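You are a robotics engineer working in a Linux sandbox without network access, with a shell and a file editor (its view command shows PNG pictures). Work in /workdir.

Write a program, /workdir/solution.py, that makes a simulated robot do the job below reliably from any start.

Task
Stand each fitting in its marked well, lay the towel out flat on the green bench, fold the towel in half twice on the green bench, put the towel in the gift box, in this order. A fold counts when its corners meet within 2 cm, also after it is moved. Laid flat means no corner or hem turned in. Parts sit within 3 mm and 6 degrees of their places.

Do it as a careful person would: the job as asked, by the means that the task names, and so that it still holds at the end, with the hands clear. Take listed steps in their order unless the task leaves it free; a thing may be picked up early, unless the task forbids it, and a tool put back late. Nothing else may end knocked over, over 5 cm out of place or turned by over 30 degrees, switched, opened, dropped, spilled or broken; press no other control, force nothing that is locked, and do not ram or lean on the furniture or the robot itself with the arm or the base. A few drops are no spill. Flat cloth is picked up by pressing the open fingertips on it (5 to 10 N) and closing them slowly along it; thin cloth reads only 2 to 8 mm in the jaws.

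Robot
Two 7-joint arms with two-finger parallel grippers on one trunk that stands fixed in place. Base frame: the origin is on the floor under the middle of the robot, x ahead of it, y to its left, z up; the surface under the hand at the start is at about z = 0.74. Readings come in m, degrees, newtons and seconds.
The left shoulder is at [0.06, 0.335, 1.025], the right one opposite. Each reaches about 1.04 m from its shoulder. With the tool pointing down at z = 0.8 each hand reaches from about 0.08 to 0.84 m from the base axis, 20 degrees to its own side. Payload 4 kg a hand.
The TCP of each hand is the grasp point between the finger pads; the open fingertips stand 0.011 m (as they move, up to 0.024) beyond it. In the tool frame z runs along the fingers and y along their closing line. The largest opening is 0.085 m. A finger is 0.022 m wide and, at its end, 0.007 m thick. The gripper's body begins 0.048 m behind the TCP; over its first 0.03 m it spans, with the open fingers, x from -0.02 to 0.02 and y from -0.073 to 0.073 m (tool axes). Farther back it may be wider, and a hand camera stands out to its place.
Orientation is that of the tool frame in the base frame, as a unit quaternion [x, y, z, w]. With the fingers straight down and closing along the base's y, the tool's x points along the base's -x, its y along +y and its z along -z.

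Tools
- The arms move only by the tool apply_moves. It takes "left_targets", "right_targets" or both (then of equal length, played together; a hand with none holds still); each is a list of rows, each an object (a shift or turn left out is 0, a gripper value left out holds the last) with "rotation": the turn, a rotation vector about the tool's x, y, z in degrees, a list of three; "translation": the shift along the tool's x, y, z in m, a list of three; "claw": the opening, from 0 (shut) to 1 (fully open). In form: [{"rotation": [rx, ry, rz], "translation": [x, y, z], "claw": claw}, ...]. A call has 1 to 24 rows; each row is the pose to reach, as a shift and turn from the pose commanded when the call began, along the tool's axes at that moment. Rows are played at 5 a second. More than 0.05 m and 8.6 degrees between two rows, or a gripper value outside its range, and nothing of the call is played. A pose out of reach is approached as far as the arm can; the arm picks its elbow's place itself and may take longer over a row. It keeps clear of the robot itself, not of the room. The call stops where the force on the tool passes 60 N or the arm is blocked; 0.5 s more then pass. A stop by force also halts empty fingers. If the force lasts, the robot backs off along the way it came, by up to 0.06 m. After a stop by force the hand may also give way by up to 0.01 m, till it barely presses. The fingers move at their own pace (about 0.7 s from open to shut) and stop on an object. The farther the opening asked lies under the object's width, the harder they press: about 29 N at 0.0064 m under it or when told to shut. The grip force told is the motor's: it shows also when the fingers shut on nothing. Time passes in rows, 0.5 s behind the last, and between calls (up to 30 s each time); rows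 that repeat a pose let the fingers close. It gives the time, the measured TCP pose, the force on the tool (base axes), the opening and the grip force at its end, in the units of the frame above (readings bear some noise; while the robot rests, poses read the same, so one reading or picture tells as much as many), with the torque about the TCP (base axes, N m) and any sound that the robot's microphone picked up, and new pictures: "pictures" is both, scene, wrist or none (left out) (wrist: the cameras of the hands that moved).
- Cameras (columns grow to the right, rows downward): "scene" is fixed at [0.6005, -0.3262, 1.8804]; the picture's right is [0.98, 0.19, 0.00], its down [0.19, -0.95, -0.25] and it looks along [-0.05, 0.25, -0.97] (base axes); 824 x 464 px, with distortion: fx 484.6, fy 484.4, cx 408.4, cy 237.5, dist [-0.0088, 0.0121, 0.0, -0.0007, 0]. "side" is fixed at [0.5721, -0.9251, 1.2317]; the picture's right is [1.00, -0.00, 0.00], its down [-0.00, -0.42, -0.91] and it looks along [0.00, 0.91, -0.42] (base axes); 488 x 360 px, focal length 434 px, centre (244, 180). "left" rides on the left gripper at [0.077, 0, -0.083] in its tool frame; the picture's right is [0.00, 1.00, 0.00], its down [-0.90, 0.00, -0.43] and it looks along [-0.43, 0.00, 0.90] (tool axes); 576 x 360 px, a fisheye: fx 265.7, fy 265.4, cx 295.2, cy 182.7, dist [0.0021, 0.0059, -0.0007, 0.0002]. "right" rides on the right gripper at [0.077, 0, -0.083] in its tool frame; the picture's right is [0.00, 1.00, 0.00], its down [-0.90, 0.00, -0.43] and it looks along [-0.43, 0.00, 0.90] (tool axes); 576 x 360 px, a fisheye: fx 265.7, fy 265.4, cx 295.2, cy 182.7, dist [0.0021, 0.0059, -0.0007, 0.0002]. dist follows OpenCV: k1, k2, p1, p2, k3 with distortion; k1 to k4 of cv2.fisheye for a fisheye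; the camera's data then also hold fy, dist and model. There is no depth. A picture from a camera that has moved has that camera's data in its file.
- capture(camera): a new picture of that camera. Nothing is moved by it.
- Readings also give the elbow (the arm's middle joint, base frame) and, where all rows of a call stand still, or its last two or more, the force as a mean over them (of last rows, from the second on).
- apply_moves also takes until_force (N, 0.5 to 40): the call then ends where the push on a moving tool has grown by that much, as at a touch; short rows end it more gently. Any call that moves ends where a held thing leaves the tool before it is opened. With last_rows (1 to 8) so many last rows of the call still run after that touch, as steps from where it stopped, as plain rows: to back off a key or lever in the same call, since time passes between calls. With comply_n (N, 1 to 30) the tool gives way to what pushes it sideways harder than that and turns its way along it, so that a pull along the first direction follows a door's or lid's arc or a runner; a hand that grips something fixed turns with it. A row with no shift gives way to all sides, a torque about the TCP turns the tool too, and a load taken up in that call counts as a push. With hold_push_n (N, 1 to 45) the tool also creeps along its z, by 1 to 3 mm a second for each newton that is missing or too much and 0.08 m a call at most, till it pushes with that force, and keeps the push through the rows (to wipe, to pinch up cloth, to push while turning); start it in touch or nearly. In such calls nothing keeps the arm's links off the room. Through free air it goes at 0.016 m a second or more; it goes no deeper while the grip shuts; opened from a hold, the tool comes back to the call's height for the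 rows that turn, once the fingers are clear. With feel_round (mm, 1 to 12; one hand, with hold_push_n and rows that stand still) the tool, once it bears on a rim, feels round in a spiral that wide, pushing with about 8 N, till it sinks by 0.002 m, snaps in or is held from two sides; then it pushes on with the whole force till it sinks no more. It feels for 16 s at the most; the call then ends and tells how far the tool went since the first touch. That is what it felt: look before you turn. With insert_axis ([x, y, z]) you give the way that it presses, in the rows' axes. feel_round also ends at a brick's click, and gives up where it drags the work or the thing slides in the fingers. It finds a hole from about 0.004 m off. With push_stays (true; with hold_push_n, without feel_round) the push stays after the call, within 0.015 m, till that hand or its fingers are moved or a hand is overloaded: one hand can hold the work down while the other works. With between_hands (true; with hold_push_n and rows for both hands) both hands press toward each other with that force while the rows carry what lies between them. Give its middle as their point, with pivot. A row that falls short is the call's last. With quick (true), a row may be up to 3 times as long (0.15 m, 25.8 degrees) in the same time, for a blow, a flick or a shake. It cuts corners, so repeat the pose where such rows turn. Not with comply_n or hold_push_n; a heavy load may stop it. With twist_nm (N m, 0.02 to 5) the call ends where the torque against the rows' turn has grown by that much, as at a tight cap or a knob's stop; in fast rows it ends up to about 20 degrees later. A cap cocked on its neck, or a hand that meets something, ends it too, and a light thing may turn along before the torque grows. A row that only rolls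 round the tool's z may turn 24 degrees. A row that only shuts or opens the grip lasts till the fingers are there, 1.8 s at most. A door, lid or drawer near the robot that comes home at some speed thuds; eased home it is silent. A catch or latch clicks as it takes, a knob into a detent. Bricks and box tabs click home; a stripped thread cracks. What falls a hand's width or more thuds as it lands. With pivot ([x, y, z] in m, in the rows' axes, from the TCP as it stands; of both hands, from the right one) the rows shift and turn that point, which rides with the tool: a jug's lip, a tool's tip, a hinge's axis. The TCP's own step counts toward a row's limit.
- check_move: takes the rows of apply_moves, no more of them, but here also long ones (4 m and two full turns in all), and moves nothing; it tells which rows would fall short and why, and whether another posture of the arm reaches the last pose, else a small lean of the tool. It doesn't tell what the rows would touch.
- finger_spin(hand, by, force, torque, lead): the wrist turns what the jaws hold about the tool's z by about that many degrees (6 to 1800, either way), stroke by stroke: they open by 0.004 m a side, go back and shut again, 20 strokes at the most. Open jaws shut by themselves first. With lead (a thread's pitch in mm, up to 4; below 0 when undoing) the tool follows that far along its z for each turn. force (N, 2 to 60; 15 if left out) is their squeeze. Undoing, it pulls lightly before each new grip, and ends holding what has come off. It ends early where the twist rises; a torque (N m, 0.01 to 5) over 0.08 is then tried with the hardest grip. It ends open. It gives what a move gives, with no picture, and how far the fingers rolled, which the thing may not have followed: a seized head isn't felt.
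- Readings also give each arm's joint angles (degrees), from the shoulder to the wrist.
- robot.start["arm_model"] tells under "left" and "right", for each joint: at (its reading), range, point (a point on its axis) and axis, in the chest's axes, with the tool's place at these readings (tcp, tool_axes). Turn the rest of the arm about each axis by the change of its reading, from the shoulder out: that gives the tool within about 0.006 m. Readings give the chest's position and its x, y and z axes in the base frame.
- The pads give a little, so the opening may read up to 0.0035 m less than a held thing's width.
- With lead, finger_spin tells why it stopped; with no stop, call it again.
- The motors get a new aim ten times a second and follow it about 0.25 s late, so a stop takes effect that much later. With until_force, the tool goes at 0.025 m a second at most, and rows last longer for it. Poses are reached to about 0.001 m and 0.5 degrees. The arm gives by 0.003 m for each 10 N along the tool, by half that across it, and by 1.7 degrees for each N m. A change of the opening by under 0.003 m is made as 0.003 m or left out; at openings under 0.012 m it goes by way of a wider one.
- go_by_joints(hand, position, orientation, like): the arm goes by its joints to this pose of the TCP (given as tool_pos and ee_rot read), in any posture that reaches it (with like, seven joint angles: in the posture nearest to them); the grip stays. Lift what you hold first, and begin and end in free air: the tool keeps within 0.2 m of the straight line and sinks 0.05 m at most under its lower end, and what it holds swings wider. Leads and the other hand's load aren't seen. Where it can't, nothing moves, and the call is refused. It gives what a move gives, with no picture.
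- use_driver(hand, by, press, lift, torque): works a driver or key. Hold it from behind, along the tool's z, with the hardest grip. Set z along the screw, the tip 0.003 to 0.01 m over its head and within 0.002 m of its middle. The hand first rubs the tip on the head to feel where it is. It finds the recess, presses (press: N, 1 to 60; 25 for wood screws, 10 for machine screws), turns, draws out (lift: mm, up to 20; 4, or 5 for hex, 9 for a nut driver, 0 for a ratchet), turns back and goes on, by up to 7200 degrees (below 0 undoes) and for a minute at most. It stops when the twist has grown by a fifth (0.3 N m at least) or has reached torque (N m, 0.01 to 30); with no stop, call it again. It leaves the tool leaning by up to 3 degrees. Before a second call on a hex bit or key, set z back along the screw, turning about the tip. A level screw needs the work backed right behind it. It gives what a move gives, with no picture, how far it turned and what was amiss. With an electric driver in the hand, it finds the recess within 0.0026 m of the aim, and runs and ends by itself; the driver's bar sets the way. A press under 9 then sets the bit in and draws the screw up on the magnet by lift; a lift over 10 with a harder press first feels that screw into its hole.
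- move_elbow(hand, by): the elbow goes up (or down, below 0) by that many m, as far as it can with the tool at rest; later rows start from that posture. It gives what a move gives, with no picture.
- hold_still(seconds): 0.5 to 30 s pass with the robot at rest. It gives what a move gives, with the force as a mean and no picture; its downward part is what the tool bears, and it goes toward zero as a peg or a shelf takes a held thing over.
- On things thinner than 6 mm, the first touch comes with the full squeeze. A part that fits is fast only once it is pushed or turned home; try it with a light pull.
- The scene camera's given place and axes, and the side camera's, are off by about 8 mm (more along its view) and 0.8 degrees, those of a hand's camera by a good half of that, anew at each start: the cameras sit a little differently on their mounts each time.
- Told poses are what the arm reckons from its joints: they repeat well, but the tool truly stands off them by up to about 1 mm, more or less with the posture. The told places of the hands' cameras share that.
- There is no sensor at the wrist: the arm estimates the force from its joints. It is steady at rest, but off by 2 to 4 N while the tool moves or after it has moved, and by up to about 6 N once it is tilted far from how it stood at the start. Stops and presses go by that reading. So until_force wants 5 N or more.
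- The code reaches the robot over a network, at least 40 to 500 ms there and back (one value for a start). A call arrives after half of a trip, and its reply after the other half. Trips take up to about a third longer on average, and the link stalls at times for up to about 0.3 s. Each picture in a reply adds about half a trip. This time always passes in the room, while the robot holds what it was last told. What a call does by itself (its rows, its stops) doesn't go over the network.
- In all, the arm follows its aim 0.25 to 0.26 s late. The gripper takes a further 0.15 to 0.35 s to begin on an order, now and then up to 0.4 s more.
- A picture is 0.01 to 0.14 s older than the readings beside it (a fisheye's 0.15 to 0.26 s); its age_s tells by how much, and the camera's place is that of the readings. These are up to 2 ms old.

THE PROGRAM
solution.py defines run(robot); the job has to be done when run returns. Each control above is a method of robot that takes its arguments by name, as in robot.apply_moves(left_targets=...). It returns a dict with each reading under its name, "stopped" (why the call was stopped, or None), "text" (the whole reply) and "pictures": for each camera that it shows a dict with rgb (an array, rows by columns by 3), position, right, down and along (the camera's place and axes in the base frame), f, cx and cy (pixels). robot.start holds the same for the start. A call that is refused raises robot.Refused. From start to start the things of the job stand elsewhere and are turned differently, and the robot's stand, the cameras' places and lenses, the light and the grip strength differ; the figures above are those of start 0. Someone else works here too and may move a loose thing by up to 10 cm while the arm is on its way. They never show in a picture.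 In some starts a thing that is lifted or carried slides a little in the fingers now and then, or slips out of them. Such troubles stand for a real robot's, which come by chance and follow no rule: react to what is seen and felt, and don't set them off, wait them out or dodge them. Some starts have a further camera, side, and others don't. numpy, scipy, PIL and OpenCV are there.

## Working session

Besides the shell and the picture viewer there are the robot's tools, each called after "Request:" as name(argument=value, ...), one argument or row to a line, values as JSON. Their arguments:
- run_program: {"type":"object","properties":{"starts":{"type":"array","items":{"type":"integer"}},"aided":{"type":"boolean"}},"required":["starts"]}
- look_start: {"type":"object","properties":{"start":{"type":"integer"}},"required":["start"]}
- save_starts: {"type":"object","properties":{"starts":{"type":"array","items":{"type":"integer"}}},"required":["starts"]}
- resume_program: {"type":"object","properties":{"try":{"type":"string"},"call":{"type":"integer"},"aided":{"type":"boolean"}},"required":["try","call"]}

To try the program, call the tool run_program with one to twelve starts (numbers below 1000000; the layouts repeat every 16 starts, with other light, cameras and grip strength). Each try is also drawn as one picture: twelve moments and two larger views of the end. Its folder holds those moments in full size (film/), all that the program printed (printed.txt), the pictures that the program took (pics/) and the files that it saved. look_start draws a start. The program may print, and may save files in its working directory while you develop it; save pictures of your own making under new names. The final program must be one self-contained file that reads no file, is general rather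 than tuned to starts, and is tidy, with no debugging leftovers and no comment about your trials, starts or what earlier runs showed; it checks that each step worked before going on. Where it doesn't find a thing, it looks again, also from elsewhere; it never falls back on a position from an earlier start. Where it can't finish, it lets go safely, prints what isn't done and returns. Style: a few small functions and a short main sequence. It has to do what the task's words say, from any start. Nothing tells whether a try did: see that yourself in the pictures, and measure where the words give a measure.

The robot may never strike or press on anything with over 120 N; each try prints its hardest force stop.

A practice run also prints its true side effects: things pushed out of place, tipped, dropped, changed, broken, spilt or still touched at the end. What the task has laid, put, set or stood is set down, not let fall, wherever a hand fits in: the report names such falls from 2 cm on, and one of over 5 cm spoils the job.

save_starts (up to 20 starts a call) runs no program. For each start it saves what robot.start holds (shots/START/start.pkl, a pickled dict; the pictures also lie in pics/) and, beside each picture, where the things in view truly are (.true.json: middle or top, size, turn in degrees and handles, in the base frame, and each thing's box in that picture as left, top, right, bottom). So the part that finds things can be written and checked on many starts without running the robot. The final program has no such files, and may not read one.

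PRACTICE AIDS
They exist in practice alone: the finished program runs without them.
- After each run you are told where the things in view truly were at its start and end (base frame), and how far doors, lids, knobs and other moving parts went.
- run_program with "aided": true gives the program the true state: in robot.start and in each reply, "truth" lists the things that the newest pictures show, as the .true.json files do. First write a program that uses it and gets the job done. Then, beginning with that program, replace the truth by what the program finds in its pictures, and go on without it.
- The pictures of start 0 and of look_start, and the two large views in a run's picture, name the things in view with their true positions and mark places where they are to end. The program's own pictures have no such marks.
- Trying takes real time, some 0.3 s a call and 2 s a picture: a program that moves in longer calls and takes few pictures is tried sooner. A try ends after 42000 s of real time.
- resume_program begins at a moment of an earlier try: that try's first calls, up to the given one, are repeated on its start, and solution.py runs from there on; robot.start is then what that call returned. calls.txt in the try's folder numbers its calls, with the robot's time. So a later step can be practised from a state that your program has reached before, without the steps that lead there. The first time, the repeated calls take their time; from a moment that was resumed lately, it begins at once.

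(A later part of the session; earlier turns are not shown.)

```bash
cd /workdir; cat runs/028_start78/log.txt | cut -c1-170 | head -120; cat runs/028_start78/printed.txt | tail -20
```

```text
1 6s(13) survey L 0.4906 0.2209 1.0654 h-14 t23 r-0 w85.1 F0,4,-3 R 0.4892 -0.1873 1.0701 h14 t23 r0 w85.1 F2,3,2  
      T [[.449 .195 .754] [.541 .142 .743] [.653 .102 .743] [.497 .196 .756]] 0.2 0.808
2 7s(4) survey L 0.4902 0.2198 1.0709 h0 t25 r-0 w85.1 F1,3,-2 R 0.4909 -0.1799 1.0709 h0 t25 r0 w85.1 F-0,3,2  
3 8s(4) look<survey L 0.4902 0.2200 1.0708 h0 t25 r-0 w85.1 F1,2,-2  PIC
4 9s(4) look<survey R 0.4903 -0.1800 1.0711 h0 t25 r0 w85.1 F-0,2,2  PIC
5 11s(5) travel<look_at R 0.4211 -0.2297 1.0320 h16 t25 r0 w85.1 F1,4,0  
6 12s(4) look<look_at R 0.4211 -0.2295 1.0321 h16 t25 r0 w85.1 F1,4,1  PIC
7 14s(6) travel<park R 0.4164 -0.3608 1.0730 h0 t10 r-0 w85.1 F1,2,1  
8 18s(9) travel<look_at L 0.4292 -0.2745 0.8414 h-10 t35 r0 w85.1 F1,4,-2  
9 19s(4) look<look_at L 0.4288 -0.2739 0.8417 h-10 t35 r0 w85.1 F1,4,-1  PIC
10 21s(4) set_posture<travel L 0.4288 -0.2734 0.9391 h-10 t35 r0 w85.1 F1,4,-4  
11 go_by_joints REFUSED it found no way there; nothing moved
12 go_by_joints REFUSED it found no way there; nothing moved
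13 25s(9) travel<look_at L 0.5023 -0.2386 0.8525 h-100 t25 r-0 w85.1 F1,3,-2  
14 26s(4) look<look_at L 0.5023 -0.2386 0.8528 h-100 t25 r-0 w85.1 F1,3,-2  PIC
15 27s(4) set_posture<travel L 0.5030 -0.2388 0.9406 h-100 t25 r-0 w85.1 F2,3,-1  
16 32s(11) go_by_joints<set_posture L 0.5022 -0.2391 0.9398 h-100 t25 r-0 w85.1 F-0,3,-0  
17 35s(8) go_by_joints<set_posture L 0.4480 -0.0382 0.9943 h-67 t17 r-0 w85.1 F1,3,-2  
18 37s(5) go_by_joints<set_posture L 0.3938 0.1611 1.0490 h-33 t9 r-0 w85.1 F-1,2,-2  
19 40s(5) go_by_joints<set_posture L 0.3398 0.3609 1.1036 h0 t0 r-0 w85.1 F0,1,-0  
20 43s(7) travel<look_at R 0.4811 -0.2398 0.8516 h-74 t25 r-0 w85.1 F1,4,-0  
21 44s(4) look<look_at R 0.4810 -0.2397 0.8520 h-73 t25 r-0 w85.1 F2,4,-0  PIC
22 47s(7) travel<look_at R 0.4476 -0.2903 0.8526 h7 t25 r0 w85.1 F1,2,2  
23 50s(6) set_posture<travel R 0.4478 -0.2909 0.9399 h6 t25 r1 w85.1 F0,3,0  
24 58s(18) go_by_joints<set_posture R 0.4472 -0.2903 0.9402 h6 t25 r-0 w85.1 F0,2,2  
25 60s(3) set_posture<travel R 0.4474 -0.2899 0.8517 h7 t25 r0 w85.1 F0,2,1  
26 61s(3) look<look_at R 0.4473 -0.2897 0.8519 h7 t25 r0 w85.1 F1,2,1  PIC
27 63s(5) go_by_joints<set_posture R 0.4471 -0.2898 0.9404 h7 t25 r0 w85.1 F0,3,2  
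28 68s(12) go_by_joints<set_posture R 0.4694 -0.3112 0.9401 h46 t25 r-0 w85.1 F2,2,-0  
29 71s(7) go_by_joints<set_posture R 0.4918 -0.3320 0.9402 h86 t25 r0 w85.1 F3,1,-0  
30 72s(3) travel<look_at R 0.4915 -0.3331 0.8517 h87 t25 r0 w85.1 F2,0,-1  
31 73s(4) look<look_at R 0.4914 -0.3331 0.8520 h87 t25 r-0 w85.1 F2,0,-1  PIC
32 78s(10) travel<look_at R 0.4606 -0.0560 1.0331 h34 t25 r-0 w85.1 F-0,3,0  
33 78s(4) look<look_at R 0.4604 -0.0561 1.0327 h34 t25 r-0 w85.1 F-1,3,0  PIC
34 81s(5) travel<look_at R 0.6451 -0.1810 1.0308 h15 t25 r0 w85.1 F1,2,1  
35 84s(6) go_by_joints<set_posture R 0.6436 -0.1808 1.0323 h14 t25 r0 w85.1 F-0,3,2  
36 85s(4) look<look_at R 0.6435 -0.1805 1.0319 h14 t25 r0 w85.1 F-0,3,2  PIC
37 89s(8) travel<park R 0.4176 -0.3609 1.0718 h0 t10 r-0 w85.1 F2,2,0  
38 94s(9) travel<look_at L 0.4291 -0.2758 0.8389 h-10 t35 r0 w85.1 F1,2,-2  
39 94s(4) look<look_at L 0.4291 -0.2753 0.8390 h-10 t35 r0 w85.1 F1,4,-2  PIC
40 96s(4) set_posture<travel L 0.4283 -0.2745 0.9393 h-10 t35 r0 w85.1 F-0,4,-3  
41 go_by_joints REFUSED it found no way there; nothing moved
42 go_by_joints REFUSED it found no way there; nothing moved
43 100s(10) travel<look_at L 0.5036 -0.2403 0.8521 h-100 t25 r-0 w85.1 F1,3,-2  
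44 101s(4) look<look_at L 0.5035 -0.2403 0.8524 h-100 t25 r0 w85.1 F1,3,-1  PIC
45 106s(9) travel<park L 0.3410 0.3594 1.1033 h-0 t-0 r-0 w85.1 F2,2,-1  
46 109s(7) go_by_joints<set_posture L 0.3398 0.3601 1.1036 h-0 t0 r0 w85.1 F1,3,1  
47 113s(8) travel<look_at R 0.4811 -0.2428 0.8525 h-74 t25 r-0 w85.1 F-0,-0,0  
48 114s(4) look<look_at R 0.4810 -0.2429 0.8524 h-74 t25 r-0 w85.1 F-0,-0,0  PIC
49 118s(7) travel<look_at R 0.4475 -0.2912 0.8516 h6 t25 r-0 w85.1 F0,3,2  
50 119s(3) look<look_at R 0.4476 -0.2912 0.8518 h6 t25 r0 w85.1 F0,3,2  PIC
51 122s(8) travel<look_at R 0.4922 -0.3349 0.8509 h86 t25 r-0 w85.1 F1,3,1  
52 123s(4) look<look_at R 0.4921 -0.3350 0.8509 h86 t25 r-0 w85.1 F1,3,1  PIC
53 128s(8) set_posture<travel R 0.4921 -0.3347 0.9409 h86 t25 r-0 w85.1 F1,1,-0  
54 140s(23) go_by_joints<set_posture R 0.4924 -0.3344 0.9399 h86 t25 r-0 w85.1 F1,2,-2  
55 143s(6) go_by_joints<set_posture R 0.4567 -0.2824 0.9855 h51 t25 r0 w85.1 F1,3,-1  
56 148s(10) go_by_joints<set_posture R 0.4212 -0.2296 1.0313 h16 t25 r-0 w85.1 F-1,2,1  
57 149s(4) look<look_at R 0.4213 -0.2297 1.0313 h16 t25 r-0 w85.1 F-1,2,1  PIC
58 152s(5) travel<park R 0.4154 -0.3601 1.0732 h-0 t10 r0 w85.1 F0,2,1  
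59 156s(11) travel<look_at L 0.4326 -0.2741 0.8427 h-10 t35 r-0 w85.1 F0,1,0  
60 157s(4) look<look_at L 0.4328 -0.2736 0.8427 h-10 t35 r-0 w85.1 F0,1,0  PIC
61 159s(4) set_posture<travel L 0.4330 -0.2728 0.9379 h-10 t36 r0 w85.1 F0,4,-5  
62 165s(12) go_by_joints<set_posture L 0.4679 -0.2555 0.9407 h-55 t30 r-0 w85.1 F-1,3,-4  
63 169s(9) go_by_joints<set_posture L 0.5025 -0.2381 0.9401 h-100 t25 r0 w85.1 F1,3,-0  
64 170s(3) travel<look_at L 0.5029 -0.2394 0.8524 h-100 t25 r-0 w85.1 F1,3,1  
65 171s(4) look<look_at L 0.5025 -0.2384 0.8524 h-100 t25 r0 w85.1 F1,2,1  PIC
66 176s(10) travel<park L 0.3403 0.3596 1.1020 h0 t0 r-0 w85.1 F1,-1,1  
67 178s(7) go_by_joints<set_posture L 0.3395 0.3601 1.1033 h0 t0 r0 w85.1 F0,2,-0  
68 182s(8) travel<look_at R 0.4815 -0.2401 0.8523 h-74 t25 r0 w85.1 F-1,2,1  
69 183s(3) look<look_at R 0.4813 -0.2399 0.8524 h-74 t25 r0 w85.1 F-1,3,1  PIC
70 186s(6) travel<look_at R 0.4475 -0.2898 0.8522 h6 t25 r-0 w85.1 F0,2,1  
71 187s(4) look<look_at R 0.4476 -0.2898 0.8519 h6 t25 r-0 w85.1 F0,2,1  PIC
72 189s(5) set_posture<travel R 0.4478 -0.2906 0.9407 h6 t25 r-0 w85.1 F2,3,2  
73 193s(8) go_by_joints<set_posture R 0.4477 -0.2899 0.9396 h6 t25 r0 w85.1 F-1,2,1  
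74 198s(11) go_by_joints<set_posture R 0.4696 -0.3108 0.9401 h46 t25 r-0 w85.1 F2,2,0  
75 201s(6) go_by_joints<set_posture R 0.4914 -0.3323 0.9395 h86 t25 r0 w85.1 F2,2,-1  
76 202s(4) travel<look_at R 0.4921 -0.3325 0.8523 h86 t25 r-0 w85.1 F0,2,-2  
77 203s(3) look<look_at R 0.4922 -0.3325 0.8527 h86 t25 r-0 w85.1 F0,2,-2  PIC
Not done: fittings in their wells, towel folded and in the box (the gift box isn't found)
78 209s(14) travel<park R 0.4159 -0.3606 1.0728 h0 t10 r-0 w85.1 F-0,2,0  
```

```bash
cd /workdir; python3 /tmp/g1.py runs/028_* 2>&1 | head -80; cat /tmp/g1.py; cat /tmp/h7.py
```

```text
runs/028_start75 flat len near 386 far 396 wid r 272 l 275 skew 7 -3
    f1 over r -13 l   2  out r   3 l -13  z [ 4.  9. 10.  3.] moved [[3.0, 0.0], [-4.0, 2.0]]
    fold2  lat -13 -10  -9  len   2   9  -7  z  0  5 14 18 max 16
    laid   lat -13 -10   3  len   8  17   0  z  0  5 10 16 max 21
    end    lat -13 -10   1  len   5   5   1  z  0  3  9 30 max 15
runs/028_start76 flat len near 396 far 391 wid r 273 l 272 skew -6 -1
    f1 over r   8 l  10  out r  -4 l  -8  z [ 3. 15. 16.  3.] moved [[0.0, -2.0], [-5.0, 1.0]]
    fold2  lat   9   3  -5  len  -4   6 -10  z  0  5 10 18 max 18
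    laid   lat   6   1   4  len   2  14  -5  z  0  5  8 19 max 19
    end    lat   7   0   2  len  -1   4  -4  z  0  5  8 32 max  9
runs/028_start79 flat len near 390 far 396 wid r 272 l 274 skew 18 12
    f1 over r -13 l   7  out r  -1 l -25  z [ 3. 12.  9.  3.] moved [[7.0, 1.0], [5.0, -1.0]]
    fold2  lat -13   0  -8  len  -1  -2   1  z  0  7 11 27 max 13
    laid   lat  -9   7   3  len   2   6  12  z  0  6  7 14 max 16
    end    lat -10   3  -1  len   4  10  14  z  0  6  3  6 max 14
runs/028_start81 flat len near 398 far 391 wid r 268 l 276 skew 5 12
    f1 over r  -1 l   5  out r  -6 l -10  z [ 7. 14. 16.  3.] moved [[7.0, 1.0], [-2.0, 0.0]]
    fold2  lat  -1  -1 -10  len  -5  -4  -9  z  0  5 11 22 max 13
    laid   lat   1   3   2  len  -1   1  -2  z  0  5 11 20 max  3
    end    lat   2   3   2  len  -2   0  -2  z  0  5 11 20 max  3
runs/028_start83 flat len near 397 far 385 wid r 269 l 268 skew -9 3
    f1 over r  15 l   7  out r -16 l -14  z [ 3. 14. 11.  3.] moved [[8.0, -4.0], [-1.0, 3.0]]
    fold2  lat  16  21  19  len -16 -13 -17  z  0  3  8 19 max 25
    laid   lat  17  18  24  len   3  14   4  z  0  0  5 13 max 24
    end    lat  17  19  26  len  -1   1   1  z  0  0  5 28 max 26
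runs/028_start85 flat len near 397 far 394 wid r 270 l 277 skew -6 -3
    f1 over r   3 l   8  out r  -3 l -12  z [ 6. 12. 11.  3.] moved [[3.0, 0.0], [-5.0, 1.0]]
    fold2  lat   2   1 -19  len  -2   2 -30  z  0  6 12 23 max 38
    laid   lat   0   4 -13  len   1  10 -16  z  0  6  9 29 max 31
    end    lat  -1   2 -15  len   0   3 -18  z  0  6 10 40 max 27
import sys,re,numpy as np
def T(l): return np.array([float(x) for x in re.findall(r'-?\d*\.\d+|-?\d+\.',l.split(']]')[0])]).reshape(4,3)
for d in sys.argv[1:]:
    last=None; st={}
    for l in open(d+'/log.txt'):
        if l.startswith('      T'): last=T(l)
        if l.startswith('STATE'): st[l.split()[1]]=last
        if l.startswith('LAID'): st['laid']=last
        if l.startswith('MARK'): st[l.split()[1]]=last
        if l.startswith('RESULT'): st['end']=last
    if 'fold1' not in st: continue
    f=st['flat']; near=np.argsort(f[:,0])[:2]; far=np.argsort(f[:,0])[2:]
    two,three=near[np.argsort(f[near,1])]; b,t=far[np.argsort(f[far,1])]
    print(d, 'flat len near %.0f far %.0f wid r %.0f l %.0f'%tuple(1e3*np.linalg.norm(f[i,:2]-f[j,:2]) for i,j in ((two,three),(b,t),(two,b),(three,t))), 'skew %.0f %.0f'%((f[two,1]-f[b,1])*1e3,(f[three,1]-f[t,1])*1e3))
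    g=st['fold1']
    print('    f1 over r %3.0f l %3.0f  out r %3.0f l %3.0f'%((g[two,0]-g[b,0])*1e3,(g[three,0]-g[t,0])*1e3,-(g[two,1]-g[b,1])*1e3,(g[three,1]-g[t,1])*1e3),' z',((g[[b,two,three,t],2]-.74)*1e3).round(), 'moved',((g-f)[[b,t],:2]*1e3).round().tolist())
    for k in st:
        if k in ('fit','flat','fold1'): continue
        c=st[k][[b,two,three,t]]*1e3; lat,ln=(c[:,0],-c[:,1]) if k=='fold2' else (-c[:,1],-c[:,0])
        D=np.linalg.norm(c[:,None,:2]-c[:,:2],axis=-1).max()
        print('    %-6s lat %s  len %s  z %s max %2.0f'%(k,' '.join('%3.0f'%v for v in lat[1:]-lat[0]),' '.join('%3.0f'%v for v in ln[1:]-ln[0]),' '.join('%2.0f'%v for v in c[:,2]-c[:,2].min()),D))
import sys,re,numpy as np,glob,os
def T(l): return np.array([float(x) for x in re.findall(r'-?\d*\.\d+|-?\d+\.',l.split(']]')[0])]).reshape(4,3)
rows=[]
for d in sys.argv[1:]:
    if not os.path.exists(d+'/log.txt'): continue
    last=None; st={}; rec=[]; on=False
    for l in open(d+'/log.txt'):
        if l.startswith('      T'):
            last=T(l)
            if on and rec: rec[-1][1]=last
        elif l.startswith('STATE'):
            k=l.split()[1]; st[k]=last
            if k=='fold1': on=True; rec=[]
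            if k=='fold2' and on and 'flat' in st:
                on=False
                f=st['flat']; near=np.argsort(f[:,0])[:2]; far=np.argsort(f[:,0])[2:]
                two,three=near[np.argsort(f[near,1])]; b,t=far[np.argsort(f[far,1])]
                try:
                    P=[r for r in rec if 'pinch<scoop' in r[0]]; C=[r for r in rec if 'carry<fold_over' in r[0]]; F=[r for r in rec if 'fold_over<' in r[0]]
                    g=st['fold1']; h=st['fold2']
                    def hand(r): p=r[0].split(); return np.array([float(x) for x in p[4:7]]), float(re.search(r' w([\d.]+)',r[0])[1])
                    (p0,op),(p1,w1),(p2,w2)=hand(P[1]),hand(P[-1]),hand(C[-1])
                    s=P[-1][1]; c=C[-1][1]; o=F[0][1]
                    rows.append((w2,'%s%s op%2.0f w%4.1f/%4.1f | t-hand %2.0f 3-t %3.0f z0 %3.0f Fz %2s| scoop dy t%3.0f 3%3.0f z t%3.0f 3%3.0f bdy %2.0f| hand-b %3.0f  t(%3.0f,%2.0f) 3(%3.0f,%2.0f) | open t(%3.0f,%2.0f) 3(%3.0f,%2.0f)| 2:%3.0f 3:%3.0f t:%3.0f'%(d[-11:-8],d[-3:],op,w1,w2,(g[t,1]-p0[1])*1e3,(g[three,1]-g[t,1])*1e3,(p0[2]-.74)*1e3,P[-2][0].split()[11].split(',')[-1],
                      *((s-g)[[t,three],1]*1e3),*((s[[t,three],2]-.74)*1e3),(s-g)[b,1]*1e3,(p2[1]-c[b,1])*1e3,*[v*1e3 for q in (c,o) for i in (t,three) for v in (p2[1]-q[i,1],q[i,2]-.74)],*((h[b,1]-h[[two,three,t],1])*1e3))))
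                except Exception as e: print(d,e)
        elif on and re.match(r'\d+ ',l): rec.append([l,last])
for _,r in (rows if '-u' in sys.argv else sorted(rows)): print(r)
```

```bash
cd /workdir; for s in 75 76 79 81 83 85; do echo == $s; grep -n -A22 '^LAID' runs/028_start$s/log.txt | grep -E 'OUTLINE|RESULT|BOX|T \[' | cut -c1-220; grep -B12 '^LAID' runs/028_start$s/log.txt | grep OUTLINE | cut -c1-200; done
```

```text
== 75
470-      T [[.306 -.176 .763] [.289 -.163 .757] [.297 -.16 .752] [.305 -.172 .747]] 0.26 0.785
472-      T [[.279 -.174 .777] [.275 -.162 .756] [.275 -.159 .75] [.28 -.172 .747]] 0.25 0.782
474-      T [[.279 -.173 .777] [.275 -.162 .756] [.275 -.159 .75] [.28 -.172 .747]] 0.26 0.782
477-BOX [ 0.3962 -0.1454 -0.06  ]
482-OUTLINE area 0.274 c [ 0.3706 -0.1059] ang 87 size [0.1496 0.1964] [([0.268, -0.179], 83, 1), ([0.468, -0.186], 87, 1), ([0.465, -0.042], 96, 0), ([0.271, -0.022], 79, 1)]
486-RESULT False
OUTLINE area 0.281 c [ 0.3982 -0.1054] ang 87 size [0.1464 0.2051] [([0.289, -0.16], 98, 0), ([0.5, -0.185], 86, 1), ([0.495, -0.04], 102, 0), ([0.298, -0.023], 82, 1)]
== 76
793-      T [[.304 -.22 .766] [.286 -.217 .755] [.297 -.222 .752] [.299 -.216 .747]] 0.26 0.775
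795-      T [[.285 -.219 .779] [.276 -.217 .755] [.28 -.224 .752] [.28 -.217 .747]] 0.25 0.779
797-      T [[.284 -.219 .779] [.276 -.217 .755] [.281 -.224 .752] [.28 -.217 .747]] 0.25 0.779
800-BOX [ 0.396  -0.1951 -0.1887]
805-OUTLINE area 0.264 c [ 0.3721 -0.1559] ang 88 size [0.1418 0.1977] [([0.27, -0.224], 91, 1), ([0.471, -0.229], 87, 1), ([0.468, -0.088], 94, 1), ([0.275, -0.073], 80, 1)]
809-RESULT True
OUTLINE area 0.276 c [ 0.394  -0.1558] ang 86 size [0.1419 0.208 ] [([0.281, -0.22], 88, 1), ([0.498, -0.23], 86, 1), ([0.49, -0.086], 100, 1), ([0.298, -0.073], 80, 1)]
== 79
661-      T [[.306 -.159 .747] [.304 -.15 .753] [.3 -.166 .754] [.294 -.163 .761]] 0.25 0.792
663-      T [[.29 -.163 .747] [.286 -.153 .753] [.28 -.166 .75] [.276 -.162 .754]] 0.25 0.785
665-      T [[.29 -.163 .747] [.286 -.153 .753] [.28 -.166 .75] [.276 -.162 .753]] 0.25 0.785
668-BOX [ 0.3952 -0.1445 -0.0843]
673-OUTLINE area 0.262 c [ 0.364  -0.1093] ang 83 size [0.151  0.1867] [([0.274, -0.17], 99, 1), ([0.453, -0.196], 87, 1), ([0.456, -0.038], 89, 1), ([0.266, -0.023], 84, 1)]
677-RESULT False
OUTLINE area 0.271 c [ 0.3928 -0.1087] ang 86 size [0.1486 0.1955] [([0.288, -0.164], 88, 1), ([0.486, -0.196], 85, 1), ([0.489, -0.038], 88, 1), ([0.291, -0.025], 85, 1)]
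== 81
1008-      T [[.295 -.222 .752] [.294 -.221 .747] [.297 -.223 .767] [.293 -.224 .758]] 0.24 0.784
1010-      T [[.278 -.222 .752] [.276 -.22 .747] [.278 -.222 .767] [.276 -.223 .758]] 0.22 0.784
1014-BOX [ 0.395  -0.1946  0.1651]
1019-OUTLINE area 0.256 c [ 0.3602 -0.1506] ang -87 size [0.1493 0.1861] [([0.268, -0.224], 93, 1), ([0.461, -0.22], 84, 1), ([0.454, -0.07], 82, 1), ([0.269, -0.079], 78, 1)]
1023-RESULT False
OUTLINE area 0.269 c [ 0.3844 -0.1517] ang -86 size [0.148  0.1961] [([0.29, -0.224], 96, 1), ([0.492, -0.222], 82, 1), ([0.473, -0.069], 95, 1), ([0.282, -0.084], 69, 0)]
== 83
690-      T [[.237 -.164 .752] [.248 -.171 .76] [.251 -.146 .747] [.248 -.163 .747]] 0.26 0.784
692-      T [[.226 -.163 .752] [.226 -.17 .775] [.227 -.144 .747] [.228 -.161 .747]] 0.25 0.787
696-BOX [ 0.3447 -0.1448  0.4894]
701-OUTLINE area 0.273 c [ 0.3167 -0.1046] ang 88 size [0.1455 0.1985] [([0.214, -0.175], 87, 1), ([0.414, -0.182], 89, 1), ([0.414, -0.034], 91, 1), ([0.215, -0.036], 101, 0)]
705-RESULT True
OUTLINE area 0.279 c [ 0.34   -0.1045] ang 88 size [0.1424 0.2075] [([0.235, -0.173], 94, 1), ([0.442, -0.18], 89, 1), ([0.443, -0.033], 89, 1), ([0.234, -0.041], 109, 0)]
== 85
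463-      T [[.248 -.218 .752] [.25 -.219 .747] [.264 -.206 .774] [.24 -.223 .756]] 0.26 0.784
465-      T [[.229 -.218 .753] [.229 -.219 .747] [.247 -.204 .787] [.226 -.221 .757]] 0.26 0.787
469-BOX [ 0.345  -0.1948 -0.0713]
474-OUTLINE area 0.259 c [ 0.32   -0.1508] ang -89 size [0.1423 0.196 ] [([0.221, -0.226], 87, 1), ([0.424, -0.218], 85, 1), ([0.409, -0.079], 99, 1), ([0.224, -0.079], 84, 1)]
478-RESULT True
OUTLINE area 0.272 c [ 0.3404 -0.1513] ang -88 size [0.1406 0.2082] [([0.23, -0.224], 86, 1), ([0.449, -0.218], 87, 1), ([0.43, -0.081], 111, 0), ([0.238, -0.081], 79, 1)]
```

```bash
cd /workdir; for s in 77 82; do echo == $s; grep -n -A32 -m1 'STATE flat' runs/028_start$s/log.txt | cut -c1-200;  grep -B3 -m1 'STATE flat' runs/028_start$s/log.txt | cut -c1-250; done
```

```text
== 77
664:STATE flat 426
665-427 862s(10) travel<pinch L 0.3303 0.3788 0.8696 h-91 t-30 r4 w40.0 F0,0,-1  
666-428 863s(3) pinch<scoop L 0.3298 0.3799 0.7950 h-91 t-30 r4 w40.0 F0,1,-0  
667-429 866s(8) pinch<scoop L 0.3300 0.3797 0.7668 h-91 t-30 r4 w40.0 F0,0,3 !8 (left hand): the force on the tool changed by as much as w 
668-430 868s(12) travel<pinch R 0.4160 -0.3594 1.0727 h0 t10 r-0 w40.0 F1,1,-1  
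669-431 870s(8) go_by_joints<set_posture R 0.4168 -0.3588 1.0729 h0 t10 r-0 w40.0 F0,1,-0  
670-432 875s(29) go_by_joints<set_posture R 0.3729 -0.1283 1.0060 h-45 t5 r2 w40.0 F1,-2,-0  
671-MISHAP a move would leave an arm no room
672-433 0s(3) snap<fold_and_box  PIC
673-434 0s(3) snap<fold_and_box  PIC
674-435 877s(10) recover<fold_and_box L 0.3302 0.3792 0.7665 h-91 t-30 r4 w85.1 F-0,-0,-0  
675-      T [[.32 .438 .743] [.591 .438 .743] [.583 .041 .743] [.314 .051 .746]] 0.99 0.749
676-436 879s(4) lift<recover L 0.3298 0.3793 0.9207 h-91 t-30 r4 w85.1 F-1,1,-0  
677-437 883s(9) travel<park L 0.3404 0.3601 1.1023 h0 t0 r-0 w85.1 F-2,-0,-0  
678-438 885s(3) recover<fold_and_box R 0.3729 -0.1284 1.0062 h-45 t5 r2 w85.1 F0,-1,-1  
679-439 886s(2) lift<recover R 0.3729 -0.1285 1.0062 h-45 t5 r2 w85.1 F0,-1,-1  
680-440 888s(6) travel<park R 0.4146 -0.3598 1.0733 h0 t10 r-0 w85.1 F-1,1,0  
681-441 890s(4) travel<look_at L 0.4327 0.2526 1.0516 h-12 t25 r0 w85.1 F0,-1,0  
682-442 891s(3) look<look_at L 0.4327 0.2529 1.0520 h-12 t25 r0 w85.1 F0,0,0  PIC
683-443 892s(4) travel<look_at L 0.3075 0.2577 1.0521 h-17 t25 r-0 w85.1 F-1,0,0  
684-444 893s(3) look<look_at L 0.3082 0.2579 1.0521 h-17 t25 r-0 w85.1 F-0,1,-1  PIC
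685-445 896s(6) travel<look_at L 0.3329 0.4209 0.9871 h17 t15 r-0 w85.1 F-0,2,1  
686-446 896s(3) look<look_at L 0.3330 0.4205 0.9874 h17 t15 r-0 w85.1 F-0,2,1  PIC
687-OUTLINE area 0.978 c [0.4585 0.2452] ang -1 size [0.2711 0.3856] [([0.317, 0.051], 86, 1), ([0.582, 0.046], 93, 1), ([0.592, 0.439], 89, 1), ([0.319, 0.44], 86, 1)]
688-447 0s(3) _scene<survey_towel  PIC
689-448 0s(2) _scene<fold_and_box  PIC
690-STATE flat 448
691-449 902s(11) travel<pinch L 0.3293 0.3779 0.8705 h-91 t-30 r4 w40.5 F-1,1,-0  
692-450 904s(4) pinch<scoop L 0.3291 0.3788 0.7942 h-91 t-30 r4 w40.5 F-1,-0,-0  
693-451 906s(8) pinch<scoop L 0.3295 0.3788 0.7665 h-91 t-30 r4 w40.5 F-0,1,2 !8 (left hand): the force on the tool changed by as much as w 
694-452 908s(7) travel<pinch R 0.4145 -0.3600 1.0733 h0 t10 r-0 w40.0 F0,-1,-0  
695-453 909s(9) go_by_joints<set_posture R 0.4146 -0.3600 1.0733 h0 t10 r-0 w40.0 F0,-1,-0  
696-454 915s(29) go_by_joints<set_posture R 0.3712 -0.1293 1.0067 h-45 t5 r2 w40.0 F1,-2,-0  
OUTLINE area 0.977 c [0.4585 0.2454] ang -1 size [0.2717 0.3854] [([0.318, 0.052], 89, 1), ([0.582, 0.046], 92, 1), ([0.591, 0.438], 90, 1), ([0.32, 0.441], 86, 1)]
425 0s(2) _scene<survey_towel  PIC
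426 0s(2) _scene<fold_and_box  PIC
STATE flat 426
== 82
868:STATE flat 503
869-504 1048s(11) travel<pinch L 0.3232 0.3259 0.8692 h-91 t-30 r4 w40.0 F-1,-1,2  
870-505 1050s(3) pinch<scoop L 0.3238 0.3271 0.7950 h-90 t-30 r4 w40.0 F-1,-4,2  
871-506 1052s(9) pinch<scoop L 0.3239 0.3266 0.7667 h-90 t-30 r5 w40.0 F-1,-4,3 !8 (left hand): the force on the tool changed by as much as w 
872-507 1054s(10) travel<pinch R 0.4144 -0.3596 1.0736 h-0 t10 r0 w40.5 F0,-1,-1  
873-508 1056s(12) go_by_joints<set_posture R 0.4144 -0.3596 1.0736 h-0 t10 r0 w40.5 F0,-1,-1  
874-509 1061s(30) go_by_joints<set_posture R 0.3690 -0.1544 1.0069 h-45 t5 r2 w40.5 F-0,0,-1  
875-MISHAP a move would leave an arm no room
876-510 0s(3) snap<fold_and_box  PIC
877-511 0s(4) snap<fold_and_box  PIC
878-512 1064s(9) recover<fold_and_box L 0.3236 0.3269 0.7659 h-91 t-30 r4 w85.3 F-1,-3,1  
879-      T [[.579 -.002 .743] [.314 -.003 .743] [.31 .389 .743] [.585 .393 .743]] 0.99 0.751
880-513 1066s(4) lift<recover L 0.3229 0.3273 0.9203 h-91 t-30 r4 w85.3 F-1,-3,0  
881-514 1070s(11) travel<park L 0.3412 0.3603 1.1030 h0 t-0 r0 w85.3 F-1,-2,-2  
882-515 1072s(5) recover<fold_and_box R 0.3690 -0.1545 1.0069 h-45 t5 r2 w85.3 F0,0,-1  
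883-516 1073s(2) lift<recover R 0.3690 -0.1544 1.0068 h-45 t5 r2 w85.3 F0,0,-1  
884-517 1076s(6) travel<park R 0.4169 -0.3604 1.0738 h-0 t10 r-0 w85.3 F0,0,0  
885-518 1078s(5) travel<look_at L 0.4347 0.2083 1.0523 h-19 t25 r-0 w85.3 F-2,-0,1  
886-519 1079s(4) look<look_at L 0.4346 0.2087 1.0522 h-19 t25 r-0 w85.3 F-1,-0,1  PIC
887-520 1080s(5) travel<look_at L 0.3598 0.1914 1.0576 h-26 t15 r0 w85.3 F0,-2,1  
888-521 1082s(4) look<look_at L 0.3602 0.1916 1.0573 h-25 t15 r0 w85.3 F0,-2,1  PIC
889-522 1084s(6) travel<look_at L 0.3648 0.3672 0.9875 h6 t15 r-0 w85.3 F-1,-2,1  
890-523 1085s(4) look<look_at L 0.3650 0.3667 0.9878 h6 t15 r-0 w85.3 F-1,-2,1  PIC
891-OUTLINE area 0.986 c [0.4533 0.1993] ang 0 size [0.272  0.3892] [([0.313, 0.001], 81, 1), ([0.579, 0.002], 93, 1), ([0.585, 0.396], 90, 1), ([0.312, 0.389], 92, 1)]
892-524 0s(3) _scene<survey_towel  PIC
893-525 0s(2) _scene<fold_and_box  PIC
894-STATE flat 525
895-526 1091s(12) travel<pinch L 0.3221 0.3274 0.8695 h-90 t-30 r4 w40.5 F-2,-4,1  
896-527 1093s(4) pinch<scoop L 0.3220 0.3275 0.7955 h-90 t-30 r4 w40.5 F-2,-2,-0  
897-528 1095s(11) pinch<scoop L 0.3220 0.3275 0.7670 h-90 t-30 r4 w40.5 F-2,-2,3 !8 (left hand): the force on the tool changed by as much as w 
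898-      T [[.579 -.002 .743] [.314 -.003 .743] [.31 .389 .744] [.585 .393 .743]] 0.99 0.751
899-529 1097s(12) travel<pinch R 0.4167 -0.3598 1.0736 h-0 t10 r-0 w40.0 F-2,1,-1  
900-530 1099s(13) go_by_joints<set_posture R 0.4167 -0.3598 1.0736 h-0 t10 r-0 w40.0 F-2,1,-1  
OUTLINE area 0.984 c [0.4535 0.1991] ang 0 size [0.2717 0.3893] [([0.314, 0.001], 82, 1), ([0.579, 0.002], 92, 1), ([0.585, 0.396], 91, 1), ([0.313, 0.388], 94, 1)]
502 0s(3) _scene<survey_towel  PIC
503 0s(2) _scene<fold_and_box  PIC
STATE flat 503
```

```bash
cd /workdir/dev; for f in p[0-9]_*.py; do diff old022/$f $f; done; cat mock.py | head -120; cat /tmp/t9.py
```

```text
81a82,85
> def aloft(pose):
>     return shifted(pose, z=max(BENCH_Z + 0.2 - pose[2], 0))
> 
> 
191a196,199
>     def keep_within(self, walls):
>         for arm in self.arms.values():
>             arm.walls = walls
> 
273c281
<             if slack > max(needed, -0.05):
---
>             if slack > max(needed, -0.05) and abs(q[2]) < 1.0:
281c289
<         for pose in [here, *fill_in(np.array([[here, goal]]), 0.25, 70)[0]]:
---
>         for pose in [aloft(here), *fill_in(np.array([[aloft(here), aloft(goal)]]), 0.25, 70)[0]]:
283,284c291,292
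<         if norm(self.pose(hand)[:3] - goal[:3]) > 0.004:
<             self.move({hand: goal})
---
>         if norm(self.pose(hand)[:3] - goal[:3]) > 0.004 and self.move({hand: goal}):
>             raise Mishap("a hand was stopped on its way")
287,288c295,296
<         """Goes to a pose by the joints, into the arm's usual posture, if there is room for that."""
<         arm, now = self.arms[hand], self.joints(hand)
---
>         """Goes to a pose by the joints, into the arm's usual posture, if there is room; wide swings are made aloft."""
>         arm, here, station = self.arms[hand], self.pose(hand), pose
290c298
<         if arm.slack(q) < 0 or np.abs(q - now).max() < 0.15:
---
>         if arm.slack(q) < 0 or np.abs(q - self.joints(hand)).max() < 0.15:
292,293c300,309
<         if min(arm.clearance(between, arm.other) for between in np.linspace(now, q, 12)[1:]) > 0.005:
<             self.go_by_joints(hand, pose, q)
---
>         if np.abs(q - self.joints(hand)).max() > 0.5:
>             station, q = aloft(pose), arm.posture(aloft(pose))
>             if arm.slack(q) < 0 or self.rehearse({hand: aloft(here)}, Arm.clearance)[1] < 0:
>                 return
>             if aloft(here)[2] > here[2] + 0.01 and self.move({hand: aloft(here)}):
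>                 raise Mishap("a hand was stopped on its way")
>         if min(arm.clearance(between, arm.other) for between in np.linspace(self.joints(hand), q, 12)[1:]) > 0.005:
>             self.go_by_joints(hand, station, q)
>         if station[2] > pose[2]:
>             self.move({hand: pose})
134c134
<         return np.array([max(self.bench[0, 0] + 0.18, 0.49), min(self.box[1] + 0.37, self.bench[1, 1] - 0.26)])
---
>         return np.array([max(self.bench[0, 0] + 0.18, 0.49), min(self.box[1] + 0.385, self.bench[1, 1] - 0.26)])
146,147c146
<     for arm in rig.arms.values():
<         arm.walls = bench[1]
---
>     rig.keep_within(bench[1] - 0.02)
156c155,157
<             return Site(find_bench([view.corrected(rig.camera_fix[view.hand]) for view in views]), box)
---
>             bench = find_bench([view.corrected(rig.camera_fix[view.hand]) for view in views])
>             rig.keep_within(bench[1] - 0.009)
>             return Site(bench, box)
24a25
>     odd |= ndimage.binary_fill_holes(odd & ~unseen)
27c28
<         labels, count = ndimage.label(ndimage.binary_opening(ndimage.binary_fill_holes(odd), iterations=thinnest))
---
>         labels, count = ndimage.label(ndimage.binary_opening(odd, iterations=thinnest))
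8,9c8
<     outline = scan(rig, "left", site, site.middle)
<     return outline
---
>     return scan(rig, "left", site, site.middle)
21c20,25
<     return has_size(outline, TOWEL, (0.012, 0.022), 0.012) and sum(corner.clean for corner in outline.corners()) == 4
---
>     """Whether the outline has the towel's size, four square corners and sides of full length."""
>     if not has_size(outline, TOWEL, (0.012, 0.022), 0.012):
>         return False
>     corners = np.array([corner.point for corner in outline.corners() if corner.clean])
>     least = np.repeat(TOWEL - (0.014, 0.022), 2)
>     return len(corners) == 4 and (np.sort(norm(corners - np.roll(corners, 1, 0))) > least).all()
172c176,179
<     """Carries an edge over in an arc, sets it on the opposite one and sweeps it flat; a lean gives more reach."""
---
>     """Carries an edge over in an arc, sets it on the opposite one and sweeps it flat; a lean gives more reach.
> 
>     Two plies that don't read as a loop in the jaws have ridden up a finger: their flap is shorter, so they go farther.
>     """
175,181c182,191
<     arcs = {}
<     for hand, edge in edges.items():
<         tip, pose = rig.tip(hand), rig.pose(hand)
<         way = goals[hand] - edge + (2 * (edge - tip[:2]) @ outward + 0.009) * outward
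<         arcs[hand] = [pose_at(tip[:2] + share * way, tip[2] + up * norm(way), *pose[3:5], share * lean)
<                       for share, up in ((0.05, 0.1), (0.5, 0.41), (0.85, 0.21), (1, 0.053))]
<     carry(rig, arcs, 0.02)
---
>     starts = {hand: (rig.tip(hand), rig.pose(hand)[3:5]) for hand in edges}
> 
>     def arc(hand, stations, farther=0.0):
>         tip, angles = starts[hand]
>         way = goals[hand] - edges[hand] + (2 * (edges[hand] - tip[:2]) @ outward + 0.009 - farther) * outward
>         return [pose_at(tip[:2] + share * way, tip[2] + up * norm(way), *angles, share * lean) for share, up in stations]
> 
>     carry(rig, {hand: arc(hand, ((0.05, 0.1), (0.5, 0.39))) for hand in edges}, 0.02)
>     farther = 0.011 if plies == 2 and not 0.0079 < rig.width("left") < 0.009 else 0.0
>     carry(rig, {hand: arc(hand, ((0.85, 0.21), (1, 0.046)), farther) for hand in edges}, 0.02)
193c203
<     spans = span, min(norm(far[0] - far[1]) - 0.1, span + 0.008)
---
>     spans = span, min(norm(far[0] - far[1]) - 0.1, span + 0.008) - 0.006
196c206,207
<     goals["right"] -= 0.01 * outward
---
>     for hand, beyond in zip(HANDS, (0.004, 0.011)):
>         goals[hand] -= beyond * outward
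201c212
<     """Carries the left end of the doubled towel over to the right end."""
---
>     """Carries the left end of the doubled towel over to the right end, by the towel's own length: plies may stick out."""
203c214
<     fold_over(rig, {"left": left}, {"left": right}, outward, 2, 0)
---
>     fold_over(rig, {"left": left}, {"left": left + 0.397 * unit(right - left)}, outward, 2, 0)
224c235
<     slide = (front + COMPARTMENT_HALF[0] + 0.014) * along(box[2] + 180)
---
>     slide = (front + COMPARTMENT_HALF[0] + 0.021) * along(box[2] + 180)
exec(open('/workdir/dev/off.py').read())
VERB="V" in sys.argv
class Mock:
    class Refused(Exception): pass
    def __init__(s,cx,cy,st=0):
        s.start=pickle.load(open(f'/workdir/shots/{st}/start.pkl','rb')); s.arms={h:Arm(s.start,h) for h in HANDS}
        s.q={h:np.radians(s.start[h+'_joint angles']) for h in HANDS}; s.w={h:OPEN for h in HANDS}; s.t=0; s.worst=(9,''); s.n=0
        s.bench=np.array([[cx-.3,cy-.465],[cx+.3,cy+.465]]); s.box=np.array([cx-.14,cy-.215,0])
        for a in s.arms.values(): a.walls=s.bench[1]
    def reply(s):
        r={'stopped':None,'pictures':{}}
        for h in HANDS:
            p,R,_,_=s.arms[h].forward(s.q[h]); r[h+'_tool_pos']=p; r[h+'_ee_rot']=Rotation.from_matrix(R).as_quat(); r[h+'_width']=max(s.w[h],.008); r[h+'_joint angles']=np.degrees(s.q[h])
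        return r
    def who(s):
        fr=sys._getframe(2); w=[]
        while fr: w.append(fr.f_code.co_name); fr=fr.f_back
        return '<'.join([x for x in w if x not in('move','stay','carry','<module>')][:2])
    def apply_moves(s,**kw):
        hs=[h for h in HANDS if h+'_targets' in kw]; o={h:s.arms[h].forward(s.q[h])[:2] for h in hs}; least=9; jump=0
        for i in range(len(kw[hs[0]+'_targets'])):
            for h in hs:
                r=kw[h+'_targets'][i]; p=o[h][0]+o[h][1]@r['translation']; R=o[h][1]@Rotation.from_rotvec(r['rotation'],degrees=True).as_matrix()
                if 'until_force' in kw: p[2]=max(p[2],.765)
                a=Rotation.from_matrix(R*[1,-1,-1]).as_euler('ZYX',degrees=True)*[1,-1,1]
                q=s.arms[h].solve(s.q[h],np.r_[p,a]); assert q is not None
                jump=max(jump,np.abs(q-s.q[h]).max()); s.q[h]=q; s.w[h]=r.get('claw',s.w[h]/OPEN)*OPEN
            least=min(least,*[s.arms[h].slack(s.q[h],s.arms[OTHER[h]].balls(s.q[OTHER[h]])) for h in hs]); s.t+=.2
        s.t+=.6; s.worst=min(s.worst,(least,s.who()))
        if VERB or least<0.01 or jump>.6: builtins.print('   ',s.who(),'%.3f jump%.0f'%(least,np.degrees(jump)),*[(h[0],np.degrees(s.q[h]).round().astype(int).tolist()) for h in hs])
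        return s.reply()
    def move_elbow(s,hand,by):
        a=s.arms[hand]; p,R,_,_=a.forward(s.q[hand]); pose=np.r_[p,Rotation.from_matrix(R*[1,-1,-1]).as_euler('ZYX',degrees=True)*[1,-1,1]]
        for e in np.linspace(s.q[hand][2],0,6):
            q=a.solve(s.q[hand],pose,e)
            if q is not None: s.q[hand]=q
        s.t+=2; return s.reply()
    def go_by_joints(s,hand,like,**kw):
        d=np.abs(np.radians(like)-s.q[hand]).max(); s.q[hand]=np.radians(like); s.t+=2+2*d
        if VERB: builtins.print('    JOINTS',hand,np.round(like))
        return s.reply()
import builtins
def snap(rig): pass
def mockrig(cx,cy):
    m=Mock(cx,cy); rig=Rig(m); rig.note(m.reply())
    for a in rig.arms.values(): a.walls=m.bench[1]
    rig.move({"left": pose_at((0.5, 0.22), 1.05, 0, 25), "right": pose_at((0.5, -0.18), 1.05, 0, 25)}, OPEN)
    for h in HANDS: rig.park(h)
    class V: pass
    def look(h):
        v=V(); p=rig.pose(h); v.position=p[:3]+axes_of(p)@CAMERA; return v
    rig.look=look
    return m,rig,Site(m.bench,m.box)
BENCHES=[(.485,.02),(.485,.12),(.56,.07),(.635,.02),(.635,.12)]
__name__='x'
exec(open('/tmp/t8.py').read())
CUT=1e9; SLOP=.03; OP1=.04; SHIFT=.008
Fake.middle=property(lambda s:s.grid.xy[s.mask].mean(0)); Fake.hem=lambda s,*a:1; Fake.hidden=property(lambda s:np.zeros(len(s.line),bool))
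follow_box=lambda rig,site,n:(rig.park('left'),rig.look_at('right',site.box[:2],.36))
for cx,cy in [BENCHES[int(k)] for k in sys.argv[1]]:
    m,rig,site=mockrig(cx,cy); builtins.print(cx,cy); B=m.bench
    if 'h' in sys.argv[2]:
      for Ls in ([.15,.3,.36,.43],[.25,.43],[.43]):
        st={'k':0,'up':'left'}
        def hanging_tips(v,u):
            up='left' if rig.tip('left')[2]>rig.tip('right')[2] else 'right'
            if up!=st['up']: st['k']+=1; st['up']=up
            return [(v.position,rig.tip(up)+(.01,-.02,-Ls[st['k']]-.02))]
        NEXT=lambda:Fake(rect(site.middle+(.05,0),.15,.15,20),B)
        stage('heap%s'%Ls,lambda:spread_heap(rig,site,survey_towel(rig,site),0,False))
    if 'e' in sys.argv[2]:
      for sg in (1,-1):
        g=site.middle+(.13,-.01); NEXT=lambda:Fake([g+(0,-.23*sg),g+(0,.23*sg),g+(-.21,.085*sg)][::sg],B)
        stage('W',lambda:(lambda o:spread_by_edge(rig,site,o,open_edge(o,[])))(survey_towel(rig,site)))
      for ang in (-15,15):
        NEXT=lambda:Fake(rect(site.middle,.27,.4,ang),B)
        stage('edge',lambda:(lambda o:spread_by_edge(rig,site,o,open_edge(o,[.5+ang*.01])))(survey_towel(rig,site)))
    if 'f' in sys.argv[2]:
      for dx in (-.025,0,.015,.035):
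        NEXT=lambda:Fake(rect(site.middle+(dx,0),.27,.4,dx*200),B)
        stage('fold1',lambda:fold_lengthwise(rig,site,survey_towel(rig,site)))
        NEXT=lambda:Fake(rect(site.middle+(dx+.067,0),.135,.4,3),B)
        stage('fold2',lambda:fold_across(rig,site,survey_towel(rig,site)))
        NEXT=lambda:Fake(rect(site.middle+(dx+.067,-.1),.135,.2,5),B)
        stage('box',lambda:(lambda o:(box_towel(rig,site,o),square_up(rig,site.box,Fake(rect(site.box[:2]+(0,.04),.2,.135,0),B)),rig.park('right')))(survey_towel(rig,site)))
      NEXT=lambda:Fake(rect(site.box[:2]+(0,.04),.2,.135,5),B)
      stage('fetch',lambda:(survey_towel(rig,site),fetch_towel(rig,site)))
    if 'u' in sys.argv[2]:
      rig.park('left')
      for p,w in ((np.array((cx+.2,cy-.05)),20),(np.array((cx+.2,cy-.3)),180),(np.array((cx+.05,cy-.38)),-100),(np.array((cx+.05,cy)),130)):
        stage('upright',lambda:set_upright(rig,'right','plug',p,w))
        for i in (0,3):
            h,ps=plan_carry(rig,site,'plug',p,wells_of(site.box)[i]); builtins.print('     ',h,'%.3f'%rig.arms[h].rehearse(ps)[0],ps[-1][3:5].round(),len(ps))
```

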